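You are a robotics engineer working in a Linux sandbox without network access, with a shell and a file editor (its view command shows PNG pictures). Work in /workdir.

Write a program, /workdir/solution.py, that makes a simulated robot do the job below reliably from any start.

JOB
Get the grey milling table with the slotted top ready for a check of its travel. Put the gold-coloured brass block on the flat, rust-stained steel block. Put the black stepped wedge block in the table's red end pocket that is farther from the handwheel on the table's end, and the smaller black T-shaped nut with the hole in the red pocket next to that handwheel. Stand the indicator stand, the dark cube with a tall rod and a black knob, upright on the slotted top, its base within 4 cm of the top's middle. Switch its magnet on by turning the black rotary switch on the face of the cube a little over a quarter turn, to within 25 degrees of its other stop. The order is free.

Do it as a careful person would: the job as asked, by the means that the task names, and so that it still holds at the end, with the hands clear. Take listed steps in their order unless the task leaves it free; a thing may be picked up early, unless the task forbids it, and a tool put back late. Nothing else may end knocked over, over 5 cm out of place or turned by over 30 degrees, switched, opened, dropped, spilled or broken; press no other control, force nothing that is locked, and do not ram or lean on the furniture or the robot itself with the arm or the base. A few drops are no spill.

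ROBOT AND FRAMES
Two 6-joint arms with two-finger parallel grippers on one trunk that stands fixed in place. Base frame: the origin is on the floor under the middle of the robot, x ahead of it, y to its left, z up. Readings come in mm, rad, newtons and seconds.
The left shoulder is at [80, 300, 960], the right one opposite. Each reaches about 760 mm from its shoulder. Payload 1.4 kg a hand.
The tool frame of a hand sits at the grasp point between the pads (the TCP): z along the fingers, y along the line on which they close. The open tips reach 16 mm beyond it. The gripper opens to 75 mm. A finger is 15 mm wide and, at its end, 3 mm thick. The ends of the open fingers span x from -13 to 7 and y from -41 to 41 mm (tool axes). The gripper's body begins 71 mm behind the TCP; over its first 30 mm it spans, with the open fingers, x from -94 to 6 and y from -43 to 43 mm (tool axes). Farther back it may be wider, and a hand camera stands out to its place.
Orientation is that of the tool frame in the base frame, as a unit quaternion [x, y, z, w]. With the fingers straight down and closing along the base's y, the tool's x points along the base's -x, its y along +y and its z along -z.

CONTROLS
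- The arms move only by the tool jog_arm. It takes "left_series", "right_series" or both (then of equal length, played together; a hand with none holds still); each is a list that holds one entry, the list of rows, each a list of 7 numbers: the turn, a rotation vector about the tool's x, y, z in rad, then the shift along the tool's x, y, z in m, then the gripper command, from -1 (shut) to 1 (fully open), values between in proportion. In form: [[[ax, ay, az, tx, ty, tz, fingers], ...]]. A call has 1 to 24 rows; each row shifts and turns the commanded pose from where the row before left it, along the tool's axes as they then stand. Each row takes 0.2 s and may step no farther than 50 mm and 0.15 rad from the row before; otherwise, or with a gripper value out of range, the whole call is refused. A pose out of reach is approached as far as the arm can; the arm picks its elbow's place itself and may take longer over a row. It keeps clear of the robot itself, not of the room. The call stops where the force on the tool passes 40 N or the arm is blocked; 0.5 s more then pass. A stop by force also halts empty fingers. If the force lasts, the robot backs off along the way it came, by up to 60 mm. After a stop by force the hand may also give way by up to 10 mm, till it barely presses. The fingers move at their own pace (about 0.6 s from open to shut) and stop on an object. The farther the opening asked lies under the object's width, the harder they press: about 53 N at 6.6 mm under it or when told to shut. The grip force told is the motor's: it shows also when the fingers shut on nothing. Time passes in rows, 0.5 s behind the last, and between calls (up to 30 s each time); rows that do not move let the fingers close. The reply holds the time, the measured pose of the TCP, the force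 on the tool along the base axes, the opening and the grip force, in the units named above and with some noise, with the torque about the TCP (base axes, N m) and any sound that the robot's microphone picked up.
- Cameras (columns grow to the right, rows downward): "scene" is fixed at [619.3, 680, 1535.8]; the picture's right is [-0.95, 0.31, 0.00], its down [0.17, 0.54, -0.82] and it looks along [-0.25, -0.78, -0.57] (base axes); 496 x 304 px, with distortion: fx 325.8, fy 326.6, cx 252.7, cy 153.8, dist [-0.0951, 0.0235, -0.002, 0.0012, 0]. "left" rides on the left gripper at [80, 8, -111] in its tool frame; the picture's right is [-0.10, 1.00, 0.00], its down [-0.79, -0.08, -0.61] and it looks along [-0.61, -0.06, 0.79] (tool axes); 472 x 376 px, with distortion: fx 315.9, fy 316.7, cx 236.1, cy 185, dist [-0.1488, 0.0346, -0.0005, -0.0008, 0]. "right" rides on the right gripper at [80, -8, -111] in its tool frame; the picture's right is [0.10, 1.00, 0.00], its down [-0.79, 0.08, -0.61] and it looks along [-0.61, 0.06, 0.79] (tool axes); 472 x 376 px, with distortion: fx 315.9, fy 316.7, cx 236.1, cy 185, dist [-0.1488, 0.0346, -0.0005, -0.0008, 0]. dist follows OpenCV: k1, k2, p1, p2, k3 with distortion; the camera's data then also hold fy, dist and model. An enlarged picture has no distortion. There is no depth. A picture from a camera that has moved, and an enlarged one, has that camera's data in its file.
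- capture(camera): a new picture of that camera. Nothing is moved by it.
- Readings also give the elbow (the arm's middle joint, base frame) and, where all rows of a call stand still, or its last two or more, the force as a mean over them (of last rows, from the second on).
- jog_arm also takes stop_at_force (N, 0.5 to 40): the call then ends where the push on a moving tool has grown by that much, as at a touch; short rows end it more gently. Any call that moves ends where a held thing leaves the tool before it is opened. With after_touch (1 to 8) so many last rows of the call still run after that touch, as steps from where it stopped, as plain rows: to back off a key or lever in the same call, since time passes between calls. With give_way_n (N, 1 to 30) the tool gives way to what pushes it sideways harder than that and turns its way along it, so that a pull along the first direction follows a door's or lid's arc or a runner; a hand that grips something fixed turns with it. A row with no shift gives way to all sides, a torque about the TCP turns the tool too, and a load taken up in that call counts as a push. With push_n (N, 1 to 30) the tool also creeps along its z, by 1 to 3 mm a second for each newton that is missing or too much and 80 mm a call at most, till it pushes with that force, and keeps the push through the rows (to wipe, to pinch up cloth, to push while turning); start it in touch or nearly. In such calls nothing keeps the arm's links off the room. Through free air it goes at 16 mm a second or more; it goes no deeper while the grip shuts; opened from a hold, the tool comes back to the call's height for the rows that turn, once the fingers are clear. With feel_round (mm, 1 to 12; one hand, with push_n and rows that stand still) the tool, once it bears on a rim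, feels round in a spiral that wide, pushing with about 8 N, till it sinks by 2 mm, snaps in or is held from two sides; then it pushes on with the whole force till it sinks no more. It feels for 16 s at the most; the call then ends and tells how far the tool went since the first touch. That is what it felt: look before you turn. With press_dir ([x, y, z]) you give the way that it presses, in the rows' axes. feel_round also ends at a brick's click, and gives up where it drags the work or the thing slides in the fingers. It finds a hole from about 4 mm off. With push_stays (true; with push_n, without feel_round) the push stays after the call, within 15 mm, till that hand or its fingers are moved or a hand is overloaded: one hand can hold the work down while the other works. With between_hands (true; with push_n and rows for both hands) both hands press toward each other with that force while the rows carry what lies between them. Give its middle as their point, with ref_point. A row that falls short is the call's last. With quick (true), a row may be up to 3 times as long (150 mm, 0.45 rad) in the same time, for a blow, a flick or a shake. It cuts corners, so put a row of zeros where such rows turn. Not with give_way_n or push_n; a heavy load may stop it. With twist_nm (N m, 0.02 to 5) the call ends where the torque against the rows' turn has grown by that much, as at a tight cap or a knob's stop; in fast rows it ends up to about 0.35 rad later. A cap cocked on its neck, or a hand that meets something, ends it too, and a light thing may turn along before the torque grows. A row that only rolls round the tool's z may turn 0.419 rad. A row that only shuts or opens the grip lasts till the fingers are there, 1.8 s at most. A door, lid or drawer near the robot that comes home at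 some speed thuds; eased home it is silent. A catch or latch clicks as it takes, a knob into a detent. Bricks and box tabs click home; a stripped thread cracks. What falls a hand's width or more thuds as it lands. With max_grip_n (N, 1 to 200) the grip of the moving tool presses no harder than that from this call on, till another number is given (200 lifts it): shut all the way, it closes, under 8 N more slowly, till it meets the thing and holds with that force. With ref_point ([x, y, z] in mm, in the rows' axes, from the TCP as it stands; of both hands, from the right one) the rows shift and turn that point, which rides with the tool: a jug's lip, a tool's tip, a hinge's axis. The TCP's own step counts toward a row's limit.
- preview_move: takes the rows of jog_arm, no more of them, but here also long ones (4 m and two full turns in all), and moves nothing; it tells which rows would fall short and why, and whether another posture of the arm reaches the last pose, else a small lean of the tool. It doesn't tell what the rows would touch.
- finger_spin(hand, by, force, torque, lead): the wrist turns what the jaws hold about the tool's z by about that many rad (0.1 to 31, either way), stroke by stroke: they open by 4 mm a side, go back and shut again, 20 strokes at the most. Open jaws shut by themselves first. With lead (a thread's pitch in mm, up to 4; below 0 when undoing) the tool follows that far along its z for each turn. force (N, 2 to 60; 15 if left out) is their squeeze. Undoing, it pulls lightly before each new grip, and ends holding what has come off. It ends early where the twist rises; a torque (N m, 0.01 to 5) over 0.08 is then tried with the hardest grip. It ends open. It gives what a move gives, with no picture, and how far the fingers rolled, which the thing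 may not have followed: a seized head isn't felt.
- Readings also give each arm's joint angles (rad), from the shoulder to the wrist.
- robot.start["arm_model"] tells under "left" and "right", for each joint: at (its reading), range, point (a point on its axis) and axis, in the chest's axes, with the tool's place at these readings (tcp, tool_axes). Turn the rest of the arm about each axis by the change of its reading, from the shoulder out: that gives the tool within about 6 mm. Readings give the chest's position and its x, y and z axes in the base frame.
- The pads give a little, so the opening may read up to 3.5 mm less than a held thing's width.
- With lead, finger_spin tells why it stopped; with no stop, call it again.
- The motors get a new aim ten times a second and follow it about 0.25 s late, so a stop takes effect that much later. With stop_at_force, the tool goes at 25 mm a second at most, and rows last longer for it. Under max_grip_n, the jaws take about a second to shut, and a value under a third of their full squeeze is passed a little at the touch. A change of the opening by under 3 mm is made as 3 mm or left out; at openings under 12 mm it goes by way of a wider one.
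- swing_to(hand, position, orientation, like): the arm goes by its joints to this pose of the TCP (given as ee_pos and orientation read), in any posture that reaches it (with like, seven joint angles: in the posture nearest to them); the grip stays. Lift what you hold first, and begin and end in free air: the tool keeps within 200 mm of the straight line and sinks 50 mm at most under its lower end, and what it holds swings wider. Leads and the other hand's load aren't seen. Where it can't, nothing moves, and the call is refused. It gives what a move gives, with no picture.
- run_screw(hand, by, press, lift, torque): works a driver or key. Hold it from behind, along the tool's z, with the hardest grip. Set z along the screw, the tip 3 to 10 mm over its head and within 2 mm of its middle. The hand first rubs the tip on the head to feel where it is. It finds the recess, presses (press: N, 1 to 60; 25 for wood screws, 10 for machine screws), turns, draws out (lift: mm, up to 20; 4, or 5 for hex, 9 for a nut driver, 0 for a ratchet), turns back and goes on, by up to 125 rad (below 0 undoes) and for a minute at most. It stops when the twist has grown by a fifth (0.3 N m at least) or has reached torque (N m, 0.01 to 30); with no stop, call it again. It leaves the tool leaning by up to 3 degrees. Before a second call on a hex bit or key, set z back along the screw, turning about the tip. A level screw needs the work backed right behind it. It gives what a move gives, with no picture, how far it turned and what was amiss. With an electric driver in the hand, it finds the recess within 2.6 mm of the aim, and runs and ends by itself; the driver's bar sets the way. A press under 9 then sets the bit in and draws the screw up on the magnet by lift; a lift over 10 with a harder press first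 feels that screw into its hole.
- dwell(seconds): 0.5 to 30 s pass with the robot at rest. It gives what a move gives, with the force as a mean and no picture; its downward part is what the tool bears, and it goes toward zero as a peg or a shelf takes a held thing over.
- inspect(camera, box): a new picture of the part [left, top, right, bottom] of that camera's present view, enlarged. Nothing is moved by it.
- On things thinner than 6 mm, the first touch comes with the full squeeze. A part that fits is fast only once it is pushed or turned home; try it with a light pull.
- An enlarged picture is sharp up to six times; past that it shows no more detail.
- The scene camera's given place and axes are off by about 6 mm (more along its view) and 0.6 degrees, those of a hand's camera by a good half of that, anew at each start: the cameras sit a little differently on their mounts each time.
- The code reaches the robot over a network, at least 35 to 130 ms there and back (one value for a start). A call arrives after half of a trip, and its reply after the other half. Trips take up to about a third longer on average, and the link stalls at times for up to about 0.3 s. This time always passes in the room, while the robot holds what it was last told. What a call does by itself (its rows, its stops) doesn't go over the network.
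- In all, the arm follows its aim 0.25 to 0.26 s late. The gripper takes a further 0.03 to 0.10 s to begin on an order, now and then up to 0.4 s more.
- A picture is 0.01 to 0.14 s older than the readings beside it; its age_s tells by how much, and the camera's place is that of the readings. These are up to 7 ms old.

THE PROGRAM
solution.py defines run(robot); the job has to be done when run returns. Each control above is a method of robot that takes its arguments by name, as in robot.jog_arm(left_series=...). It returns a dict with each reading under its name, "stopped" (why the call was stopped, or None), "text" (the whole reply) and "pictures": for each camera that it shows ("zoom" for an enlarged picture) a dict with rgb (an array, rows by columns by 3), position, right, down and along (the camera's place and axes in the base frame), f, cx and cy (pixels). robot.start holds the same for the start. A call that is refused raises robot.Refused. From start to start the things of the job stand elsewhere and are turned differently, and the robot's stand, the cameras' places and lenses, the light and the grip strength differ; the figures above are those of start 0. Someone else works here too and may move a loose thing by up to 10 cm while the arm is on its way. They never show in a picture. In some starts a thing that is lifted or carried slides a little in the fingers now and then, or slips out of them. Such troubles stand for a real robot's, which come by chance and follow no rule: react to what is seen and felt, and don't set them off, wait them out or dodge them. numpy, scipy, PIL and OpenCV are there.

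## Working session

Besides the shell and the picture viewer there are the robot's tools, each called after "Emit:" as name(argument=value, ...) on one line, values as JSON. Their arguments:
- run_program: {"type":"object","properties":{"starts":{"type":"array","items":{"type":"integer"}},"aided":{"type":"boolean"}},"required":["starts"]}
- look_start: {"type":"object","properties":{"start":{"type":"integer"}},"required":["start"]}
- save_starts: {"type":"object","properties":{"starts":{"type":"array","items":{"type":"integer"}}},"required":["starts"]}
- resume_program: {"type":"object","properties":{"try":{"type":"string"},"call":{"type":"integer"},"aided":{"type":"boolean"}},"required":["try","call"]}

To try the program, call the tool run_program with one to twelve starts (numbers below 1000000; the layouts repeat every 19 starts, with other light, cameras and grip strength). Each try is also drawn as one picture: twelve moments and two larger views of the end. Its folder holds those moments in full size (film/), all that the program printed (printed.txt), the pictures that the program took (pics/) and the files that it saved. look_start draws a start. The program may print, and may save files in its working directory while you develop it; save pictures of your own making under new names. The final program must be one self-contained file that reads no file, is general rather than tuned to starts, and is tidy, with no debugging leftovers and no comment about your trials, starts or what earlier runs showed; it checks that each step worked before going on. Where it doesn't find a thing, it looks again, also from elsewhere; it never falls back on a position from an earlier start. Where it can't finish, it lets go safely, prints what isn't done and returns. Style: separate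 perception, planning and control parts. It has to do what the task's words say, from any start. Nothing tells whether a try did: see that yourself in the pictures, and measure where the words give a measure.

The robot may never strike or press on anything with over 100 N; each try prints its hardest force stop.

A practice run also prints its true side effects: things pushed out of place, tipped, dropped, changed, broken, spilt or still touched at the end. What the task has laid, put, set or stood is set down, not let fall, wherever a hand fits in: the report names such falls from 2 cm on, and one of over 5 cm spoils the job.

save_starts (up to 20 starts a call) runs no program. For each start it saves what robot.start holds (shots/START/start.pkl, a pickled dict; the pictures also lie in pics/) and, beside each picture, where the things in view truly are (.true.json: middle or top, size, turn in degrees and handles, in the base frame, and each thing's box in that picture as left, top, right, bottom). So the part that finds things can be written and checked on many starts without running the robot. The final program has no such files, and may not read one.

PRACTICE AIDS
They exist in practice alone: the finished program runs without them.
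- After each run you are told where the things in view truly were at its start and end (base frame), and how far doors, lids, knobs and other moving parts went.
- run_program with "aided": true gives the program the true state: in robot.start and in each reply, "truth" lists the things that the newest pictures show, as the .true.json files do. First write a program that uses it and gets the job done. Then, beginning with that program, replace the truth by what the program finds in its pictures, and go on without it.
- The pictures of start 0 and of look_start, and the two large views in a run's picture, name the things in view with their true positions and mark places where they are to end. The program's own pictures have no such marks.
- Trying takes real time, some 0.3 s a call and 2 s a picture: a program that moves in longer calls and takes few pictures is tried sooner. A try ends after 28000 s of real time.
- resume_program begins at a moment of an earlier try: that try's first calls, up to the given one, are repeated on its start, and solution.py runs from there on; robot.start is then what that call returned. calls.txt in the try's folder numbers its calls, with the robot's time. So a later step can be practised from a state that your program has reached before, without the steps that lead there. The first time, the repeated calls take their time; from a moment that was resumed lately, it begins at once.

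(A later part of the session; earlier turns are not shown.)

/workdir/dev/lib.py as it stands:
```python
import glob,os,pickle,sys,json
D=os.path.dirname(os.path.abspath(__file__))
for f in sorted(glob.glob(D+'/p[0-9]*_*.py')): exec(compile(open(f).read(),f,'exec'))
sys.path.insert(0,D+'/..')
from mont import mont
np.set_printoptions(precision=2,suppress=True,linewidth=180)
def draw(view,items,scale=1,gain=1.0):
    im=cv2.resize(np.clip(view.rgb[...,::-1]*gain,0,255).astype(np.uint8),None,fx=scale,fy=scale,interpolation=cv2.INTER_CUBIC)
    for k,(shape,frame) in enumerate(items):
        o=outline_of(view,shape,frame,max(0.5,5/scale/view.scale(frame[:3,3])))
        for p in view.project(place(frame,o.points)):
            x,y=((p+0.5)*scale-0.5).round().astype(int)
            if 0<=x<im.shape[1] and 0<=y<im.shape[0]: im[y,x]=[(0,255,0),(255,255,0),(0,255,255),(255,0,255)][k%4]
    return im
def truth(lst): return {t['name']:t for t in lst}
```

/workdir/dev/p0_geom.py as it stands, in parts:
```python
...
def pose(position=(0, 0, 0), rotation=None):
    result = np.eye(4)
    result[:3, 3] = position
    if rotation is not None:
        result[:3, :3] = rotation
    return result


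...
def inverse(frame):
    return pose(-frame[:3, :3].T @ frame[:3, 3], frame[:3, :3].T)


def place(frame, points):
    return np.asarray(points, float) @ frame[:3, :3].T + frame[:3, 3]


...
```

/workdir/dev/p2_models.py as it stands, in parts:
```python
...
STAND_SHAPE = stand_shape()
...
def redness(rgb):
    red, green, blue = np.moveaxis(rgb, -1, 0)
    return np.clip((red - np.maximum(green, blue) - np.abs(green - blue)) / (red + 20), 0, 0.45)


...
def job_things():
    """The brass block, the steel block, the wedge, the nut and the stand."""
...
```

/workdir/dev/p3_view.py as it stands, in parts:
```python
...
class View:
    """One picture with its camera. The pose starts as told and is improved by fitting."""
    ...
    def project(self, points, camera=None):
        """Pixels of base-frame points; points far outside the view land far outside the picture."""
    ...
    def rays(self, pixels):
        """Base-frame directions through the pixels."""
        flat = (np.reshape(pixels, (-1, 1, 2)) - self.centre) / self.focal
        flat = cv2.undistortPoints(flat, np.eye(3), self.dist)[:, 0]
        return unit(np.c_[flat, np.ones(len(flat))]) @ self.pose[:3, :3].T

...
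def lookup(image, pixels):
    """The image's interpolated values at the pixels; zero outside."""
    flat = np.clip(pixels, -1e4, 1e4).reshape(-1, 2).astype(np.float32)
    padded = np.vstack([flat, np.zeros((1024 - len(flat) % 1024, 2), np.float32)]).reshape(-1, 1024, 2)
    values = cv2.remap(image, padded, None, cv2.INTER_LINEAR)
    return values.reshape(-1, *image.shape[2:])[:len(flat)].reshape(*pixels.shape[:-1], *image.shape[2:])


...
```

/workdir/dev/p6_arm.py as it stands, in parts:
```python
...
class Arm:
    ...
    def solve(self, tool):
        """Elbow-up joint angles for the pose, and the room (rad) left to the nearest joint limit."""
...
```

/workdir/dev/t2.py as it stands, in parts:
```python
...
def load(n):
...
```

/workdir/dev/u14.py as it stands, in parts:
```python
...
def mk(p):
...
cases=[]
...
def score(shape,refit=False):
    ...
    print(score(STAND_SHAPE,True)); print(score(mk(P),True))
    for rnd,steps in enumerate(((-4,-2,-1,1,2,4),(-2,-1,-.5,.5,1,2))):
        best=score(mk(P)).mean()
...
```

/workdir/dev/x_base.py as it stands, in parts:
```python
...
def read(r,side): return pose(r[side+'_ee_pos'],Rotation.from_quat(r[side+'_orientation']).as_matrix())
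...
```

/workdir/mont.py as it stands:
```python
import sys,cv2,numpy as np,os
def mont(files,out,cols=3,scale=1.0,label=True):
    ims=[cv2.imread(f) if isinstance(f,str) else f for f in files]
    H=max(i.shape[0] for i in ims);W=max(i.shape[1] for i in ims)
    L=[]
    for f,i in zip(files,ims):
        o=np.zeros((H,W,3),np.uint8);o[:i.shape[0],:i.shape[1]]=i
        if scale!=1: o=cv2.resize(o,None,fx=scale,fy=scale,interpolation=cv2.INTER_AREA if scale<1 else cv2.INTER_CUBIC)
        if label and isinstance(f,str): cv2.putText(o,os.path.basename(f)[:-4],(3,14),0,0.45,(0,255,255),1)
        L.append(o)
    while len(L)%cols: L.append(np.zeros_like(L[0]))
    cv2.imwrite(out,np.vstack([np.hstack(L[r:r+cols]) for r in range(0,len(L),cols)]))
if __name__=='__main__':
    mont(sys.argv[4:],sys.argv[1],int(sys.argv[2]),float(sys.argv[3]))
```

View /workdir/v/t.png

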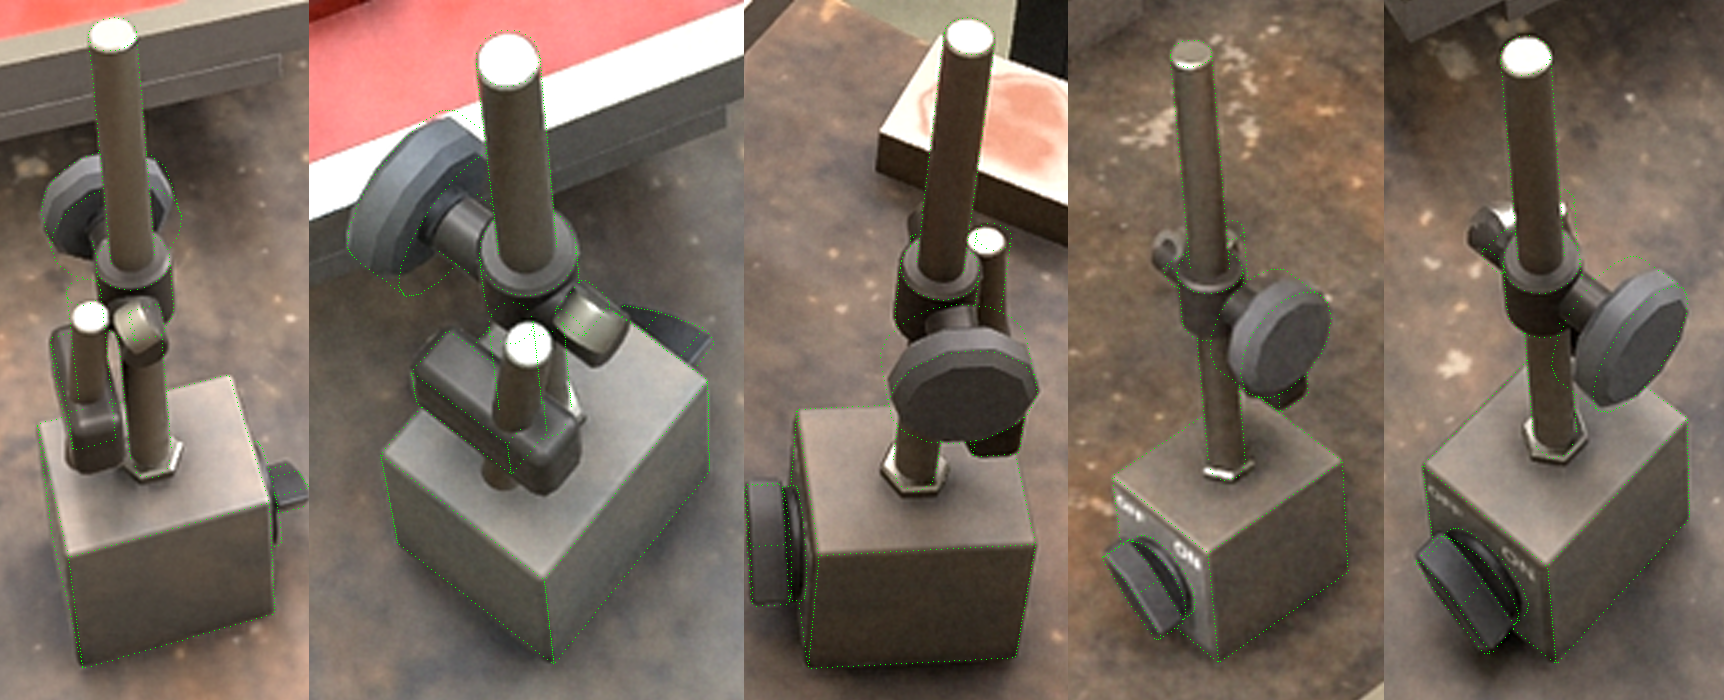

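```bash
cd /workdir/dev; cat > u15.py <<'E'
from u14 import *
P=pickle.load(open('P.pkl','rb')); score(mk(P),True)
x0=0; pan=[]
for v,F,bl in cases[:5]:
    px=v.project(place(F,STAND_SHAPE.corners)); lo=np.maximum(px.min(0)-12,0).astype(int); hi=(px.max(0)+12).astype(int); k=700/(hi-lo)[1]
    pan.append((x0,lo,k)); x0+=int(hi[0]*k)-int(lo[0]*k)
def tri(obs):
    A=np.zeros((3,3)); b=np.zeros(3); L=[]
    for i,p in obs.items():
        v,F,_=cases[i]; x,lo,k=pan[i]; px=(np.array(p)-[x,0]+0.5)/k+lo-0.5
        d=F[:3,:3].T@v.rays(px)[0]; o=place(inverse(F),v.pose[:3,3]); M=np.eye(3)-np.outer(d,d); A+=M; b+=M@o; L.append((M,o))
    x=np.linalg.solve(A,b); return x.round(1),[round(np.linalg.norm(M@(x-o)),1) for M,o in L]
print('rodtop',tri({0:(113,36),1:(508,61),2:(968,39),3:(1191,55),4:(1526,57)}))
print('side top',tri({0:(90,316),1:(527,345),2:(987,240)}))
print('eye',tri({0:(140,330),1:(592,323),3:(1168,246),4:(1492,228)}))
print('side foot on block',tri({0:(90,392),1:(518,415)}))
print('block top far',tri({0:(68,335),1:(432,348)}))
print('block top near',tri({0:(96,414),1:(560,430)}))
print('block bottom near',tri({0:(92,468),1:(562,478)}))
print('knob face',tri({2:(962,395),3:(1288,342),4:(1645,343)}))
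E
python3 u15.py
```

```text
rodtop (array([  0.1,  -0. , 223.9]), [np.float64(0.3), np.float64(0.3), np.float64(0.0), np.float64(0.2), np.float64(0.1)])
side top (array([-11.8,  14.6, 137.1]), [np.float64(0.3), np.float64(0.2), np.float64(0.1)])
eye (array([-19.6,   1.9, 136. ]), [np.float64(0.7), np.float64(1.0), np.float64(1.5), np.float64(0.8)])
side foot on block (array([ -9.5,  16.9, 103.3]), [np.float64(0.7), np.float64(0.7)])
block top far (array([ 14.6,  17.2, 100.9]), [np.float64(0.8), np.float64(0.8)])
block top near (array([-20.5,  16.4, 108.3]), [np.float64(0.2), np.float64(0.2)])
block bottom near (array([-22. ,  19. ,  88.7]), [np.float64(0.5), np.float64(0.5)])
knob face (array([ 34.2,   1.1, 134.4]), [np.float64(0.4), np.float64(0.5), np.float64(0.7)])
```

```bash
cd /workdir/dev; python3 - <<'E'
s=open('u14.py').read()
import re
s=re.sub(r"P=dict\(.*\)\n","P=dict(cx=23.5,cy=29,ch=54.5,c0=1,nr=9,nh=58,clr=10,cl0=122,cl1=142,kr=18.5,k0=24,k1=33,ky=1,kz=133,sr=7,er=6,ex=-20,ey=2,ez=135,eh=4,ax=-11.5,ay=15,ar=4.5,a1=138,bx0=-21,bx1=15,by0=11,by1=22,bz0=87,bz1=103,rr=6,top=225,bt=14,bl=16)\n",s,1)
s=s.replace("((-4,-2,-1,1,2,4),(-2,-1,-.5,.5,1,2))","((-1,-.5,.5,1),(-1,-.5,.5,1))")
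open('u14.py','w').write(s)
E
timeout 570 python3 u14.py
```

```text
[0.68 0.51 0.68 0.73 0.58 0.65 0.67]
[0.71 0.65 0.78 0.77 0.76 0.76 0.8 ]
[0.77 0.69 0.8  0.8  0.77 0.8  0.83] {'cx': 23.5, 'cy': 29, 'ch': 54.5, 'c0': 1, 'nr': 9, 'nh': 58, 'clr': 10.5, 'cl0': 123, 'cl1': 142, 'kr': 18.5, 'k0': 25.5, 'k1': 33, 'ky': 1.5, 'kz': 132.5, 'sr': 6.5, 'er': 6, 'ex': -20, 'ey': 2, 'ez': 135, 'eh': 4, 'ax': -11.5, 'ay': 14.5, 'ar': 4.5, 'a1': 137, 'bx0': -21, 'bx1': 16.5, 'by0': 10, 'by1': 21, 'bz0': 85.5, 'bz1': 103.5, 'rr': 6, 'top': 224.5, 'bt': 14, 'bl': 16}
[0.79 0.7  0.81 0.81 0.78 0.79 0.84] {'cx': 23.5, 'cy': 29, 'ch': 54.5, 'c0': 1, 'nr': 8, 'nh': 58, 'clr': 10.5, 'cl0': 123, 'cl1': 142, 'kr': 18.0, 'k0': 25.5, 'k1': 33, 'ky': 2.0, 'kz': 132.5, 'sr': 6.5, 'er': 6, 'ex': -20, 'ey': 2.5, 'ez': 135, 'eh': 2.5, 'ax': -11.5, 'ay': 14.5, 'ar': 4.5, 'a1': 137, 'bx0': -21, 'bx1': 16.5, 'by0': 10, 'by1': 21, 'bz0': 85.5, 'bz1': 103.5, 'rr': 6, 'top': 224.5, 'bt': 14, 'bl': 16}<stdin>:3: DeprecationWarning: 'count' is passed as positional argument
```

```bash
cd /workdir/runs; python3 - <<'E'
import cv2,numpy as np
fs=['008_start0/d037_cam.png','008_start0/d058_thing.png','008_start0/d068_cam.png','008_start0/d087_thing.png','008_start0/d099_thing.png','009_start4/d053_cam.png','009_start4/d087_cam.png','009_start0/d031_thing.png']
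ims=[np.clip(cv2.imread(f)*1.3,0,255).astype(np.uint8) for f in fs]
cv2.imwrite('../v/t.png',np.vstack([np.hstack(ims[:4]),np.hstack(ims[4:])]))
E
```

```text
(no output)
```

View /workdir/v/t.png

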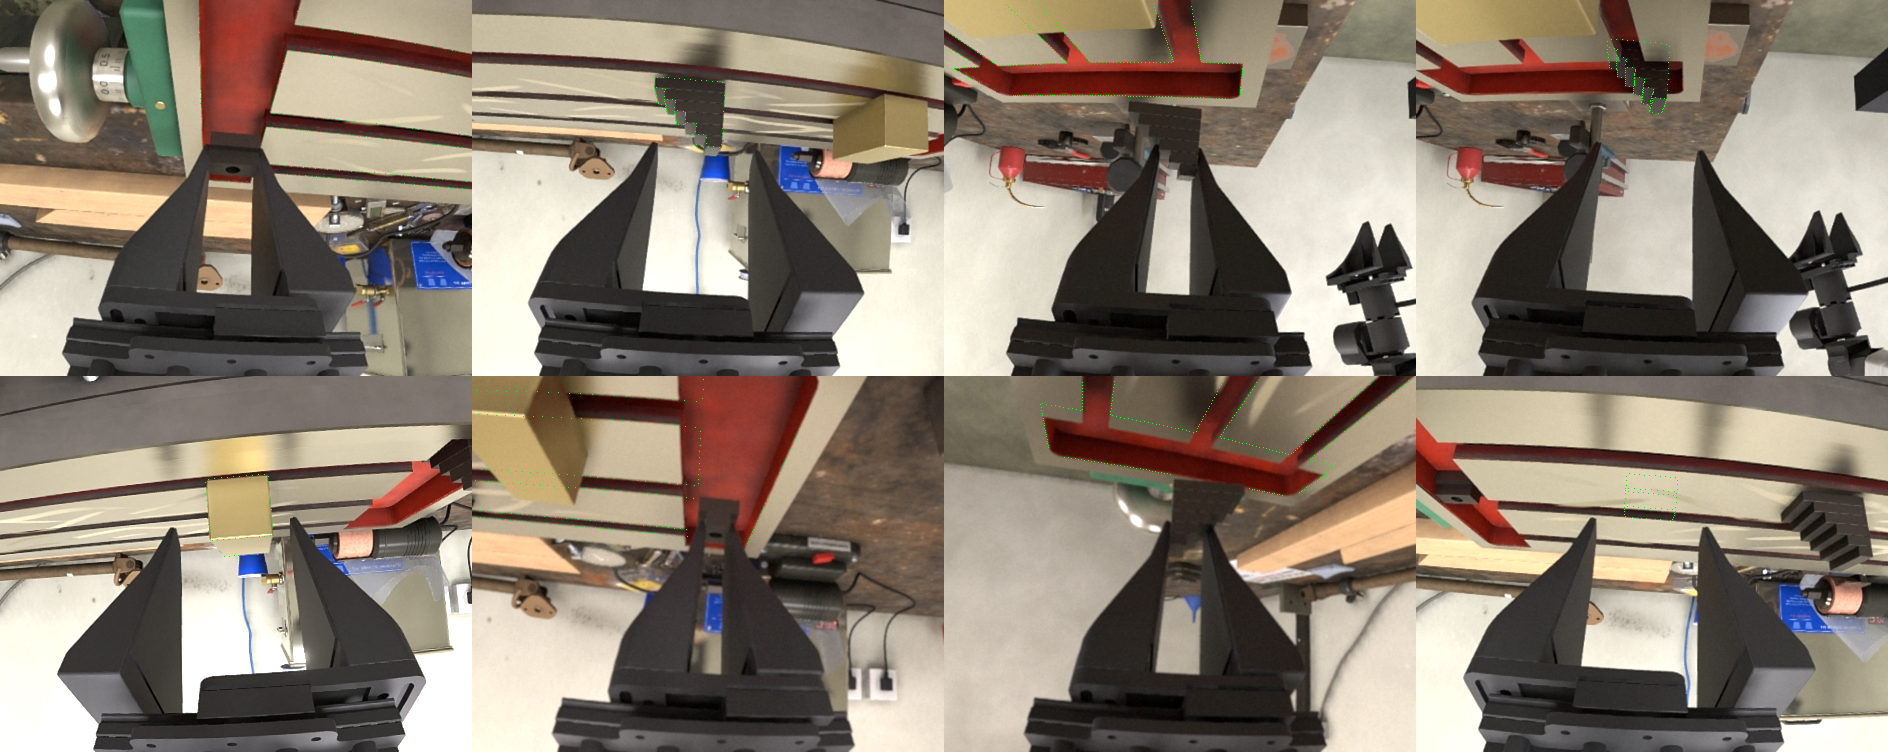

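```bash
cd /workdir/dev; grep -h "examine" ../runs/008_start0/log.txt | sed -n '6,12p' | cut -c1-140; grep -h "examine" ../runs/008_start9/log.txt | sed -n '7,30p' | grep -E "nut|wedge" | cut -c1-140; cat > u16.py <<'E'
from lib import *
def last(run,n): return pickle.load(open(f'../runs/{run}/z{n:03d}.pkl','rb'))
ims=[]
for run,ns in (('008_start0',[117,118]),('008_start9',[int(a) for a in sys.argv[1:]])):
    for n in ns:
        d=last(run,n); v=View(d['pic']); v.pose=d['pose']; ims.append(v.rgb[...,::-1]); c=v.project(d['points'][:-8].mean(0)).astype(int)
        print(run,n,v.smooth[c[1],c[0]],v.smooth[c[1]-12,c[0]],redness(v.smooth[c[1],c[0]]))
cv2.imwrite('../v/t.png',np.hstack([cv2.resize(i,(496,304)) for i in ims]))
for f in ('008_start9/d058_thing','008_start9/d120_thing','008_start0/d087_thing','009_start4/d071_thing'):
    d=pickle.load(open(f'../runs/{f}.pkl','rb')); v=View(d['pic']); v.pose=d['pose']; t=[t for t in job_things() if t.name==d['name_']][0]
    rgb=lookup(v.smooth,v.project(place(d['found'],t.filling))); print(f,np.percentile(redness(rgb),[10,50,90]),np.median(rgb,0))
E
ls ../runs/008_start9/z*.pkl | tr '\n' ' ' | sed 's/..\/runs\/008_start9\///g'
```

```text
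[114 437s]   examine indicator stand 0.61 [ 21.4 355.8 -97.4] err [-0.1  1.8  0.1] 0 tilt 0
[115 439s]   examine steel block 0.89 [-98.9 293.6 -97.9] err [-0.4 -0.4 -0.9] -0 tilt 0
[116 441s]   examine wedge block 0.82 [-49.8 192.4 -15.9] err [-0.3  0.4  0.1] -0 tilt 0
[117 442s]   examine T-nut 0.81 [  -2.  -196.9  -16.1] err [ 0.5  0.1 -0.1] -3 tilt 0
[124 455s]   examine brass block 0.92 [-28.4  95.   -0. ] err [ 0.1  1.  -0.5] 1 tilt 0
[148 535s]   examine indicator stand 0.62 [ 21.2 354.2 -97.6] err [-0.3  0.2 -0.1] -180 tilt 0
[149 537s]   examine steel block 0.90 [-99.  293.3 -98.4] err [-0.5 -0.7 -1.4] -0 tilt 0
[65 211s]   examine wedge block 0.88 [ 24.6 -66.5   0. ] err [-0.4 -0.5  0. ] 0 tilt 0
[66 213s]   examine T-nut 0.36 [   1.8 -197.8  -16.1] err [-1.2 -0.8 -0.1] 11 tilt 0
[73 228s]   examine T-nut 0.50 [   2.  -197.9  -16.2] err [-1.  -0.9 -0.2] -0 tilt 0
[74 230s]   examine T-nut 0.47 [ 37.9 -42.7   0. ] err [ 34.9 154.3  16. ] -19 tilt 0
[75 242s]   examine T-nut 0.46 [ 38.6 -39.1  10.9] err [ 37.5 164.7  19.9] 75 tilt 0
[76 243s]   examine T-nut 0.49 [  -0.3 -203.1   -2.1] err [-3.3 -6.1 -0.1] 87 tilt 0
[87 289s]   examine T-nut 0.52 [234.7 107.6 -97. ] err [231.7 304.6 -81. ] -12 tilt 0
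[88 291s]   examine T-nut 0.41 [ 87.7 -54.8 -97.1] err [ 84.7 142.2 -81.1] -87 tilt 0
[150 505s]   examine wedge block 0.47 [-25.3 192.9 -16.1] err [-0.3 -1.1 -0.1] -1 tilt 0
[151 507s]   examine T-nut 0.54 [234.8 107.5 -97. ] err [231.8 304.5 -81. ] -12 tilt 0
[159 533s]   examine wedge block 0.47 [-25.5 192.8 -16.4] err [-0.5 -1.2 -0.4] -1 tilt 0
[160 535s]   examine wedge block 0.39 [ 26.9 153.1  -0.1] err [ 51.9 -40.9  15.9] 38 tilt 0
[161 566s]   examine wedge block 0.38 [-26.  208.2  -0. ] err [-1.1 -0.8  1. ] 179 tilt 0
[162 568s]   examine wedge block 0.36 [-108.    72.7   12.4] err [ -68.3 -124.6   13.4] 167 tilt 0
[173 698s]   examine wedge block 0.60 [219.9  95.4 -84.5] err [ 259.6 -101.7  -83.5] -12 tilt 0
[174 701s]   examine wedge block 0.40 [-167.9  365.5  -81. ] err [-143.   156.5  -80. ] 180 tilt 0
[175 710s]   examine T-nut 0.46 [-37.9 193.8 -16. ] err [-40.9 390.8  -0. ] -28 tilt 0
[176 712s]   examine T-nut 0.31 [ 24.6 159.7  -0. ] err [ 21.6 356.7  16. ] 40 tilt 0
z005.pkl z006.pkl z007.pkl z008.pkl z009.pkl z010.pkl z011.pkl z012.pkl z013.pkl z014.pkl z015.pkl z016.pkl z017.pkl z018.pkl z019.pkl z020.pkl z021.pkl z022.pkl z023.pkl z024.pkl z062.pkl z063.pkl z064.pkl z065.pkl z066.pkl z067.pkl z068.pkl z069.pkl z070.pkl z071.pkl z072.pkl z073.pkl z074.pkl z075.pkl z076.pkl z077.pkl z078.pkl z079.pkl z080.pkl z081.pkl z082.pkl z083.pkl z084.pkl z085.pkl z086.pkl z087.pkl z088.pkl z148.pkl z149.pkl z150.pkl z151.pkl z152.pkl z153.pkl z154.pkl z155.pkl z156.pkl z157.pkl z158.pkl z159.pkl z160.pkl z161.pkl z162.pkl z163.pkl z164.pkl z165.pkl z166.pkl z167.pkl z168.pkl z169.pkl z170.pkl z171.pkl z172.pkl z173.pkl z174.pkl z175.pkl z176.pkl z177.pkl z178.pkl z179.pkl z180.pkl z201.pkl z202.pkl z203.pkl z204.pkl z205.pkl z206.pkl z207.pkl z208.pkl z209.pkl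 z210.pkl z211.pkl z212.pkl z213.pkl z214.pkl z215.pkl z216.pkl z217.pkl z218.pkl z219.pkl z220.pkl z221.pkl z222.pkl z223.pkl z224.pkl z225.pkl z226.pkl z227.pkl z228.pkl z229.pkl z230.pkl z231.pkl z232.pkl z233.pkl 
```

```bash
cd /workdir/dev; python3 u16.py 66 150
```

```text
008_start0 117 [42.09 27.38 24.44] [13.16 10.57 10.1 ] 0.18956763/workdir/dev/u16.py:6: RuntimeWarning: Mean of empty slice.
  d=last(run,n); v=View(d['pic']); v.pose=d['pose']; ims.append(v.rgb[...,::-1]); c=v.project(d['points'][:-8].mean(0)).astype(int)
numpy/_core/_methods.py:136: RuntimeWarning: invalid value encountered in divide
  ret = um.true_divide(
/workdir/dev/u16.py:6: RuntimeWarning: invalid value encountered in cast
  d=last(run,n); v=View(d['pic']); v.pose=d['pose']; ims.append(v.rgb[...,::-1]); c=v.project(d['points'][:-8].mean(0)).astype(int)
Traceback (most recent call last):
  File "/workdir/dev/u16.py", line 7, in <module>
    print(run,n,v.smooth[c[1],c[0]],v.smooth[c[1]-12,c[0]],redness(v.smooth[c[1],c[0]]))
                ~~~~~~~~^^^^^^^^^^^
IndexError: index -9223372036854775808 is out of bounds for axis 0 with size 305
```

View /workdir/v/t.png

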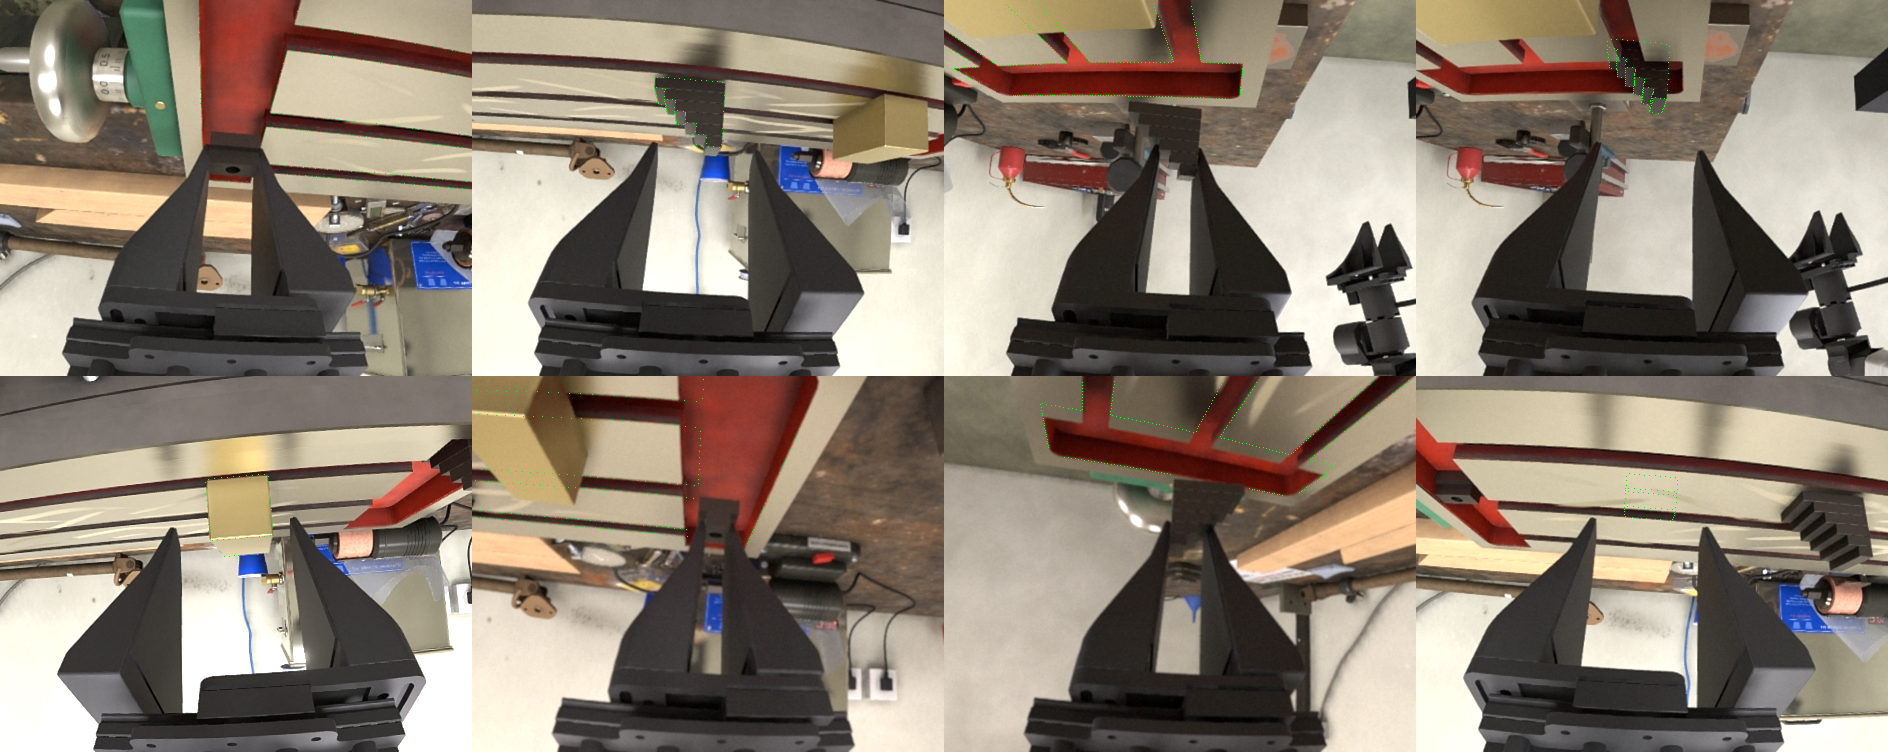

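```bash
cd /workdir/dev; sed -i 's/\[117,118\]/[116,117]/' u16.py; python3 u16.py 66 150
```

```text
008_start0 116 [86.49 81.04 78.21] [79.89 74.64 72.02] 0.0245761
008_start0 117 [42.09 27.38 24.44] [13.16 10.57 10.1 ] 0.18956763
008_start9 66 [28.56 18.18 15.34] [70.29 63.88 60.52] 0.15546757
008_start9 150 [75.93 68.49 64.45] [76.72 69.15 65.23] 0.035450235
008_start9/d058_thing [0.02 0.15 0.21] [44.82 29.2  26.46]
008_start9/d120_thing [0.02 0.1  0.19] [52.64 41.24 38.23]
008_start0/d087_thing [0.   0.02 0.19] [39.51 27.93 24.71]
009_start4/d071_thing [0.   0.09 0.19] [40.97 32.11 27.86]
```

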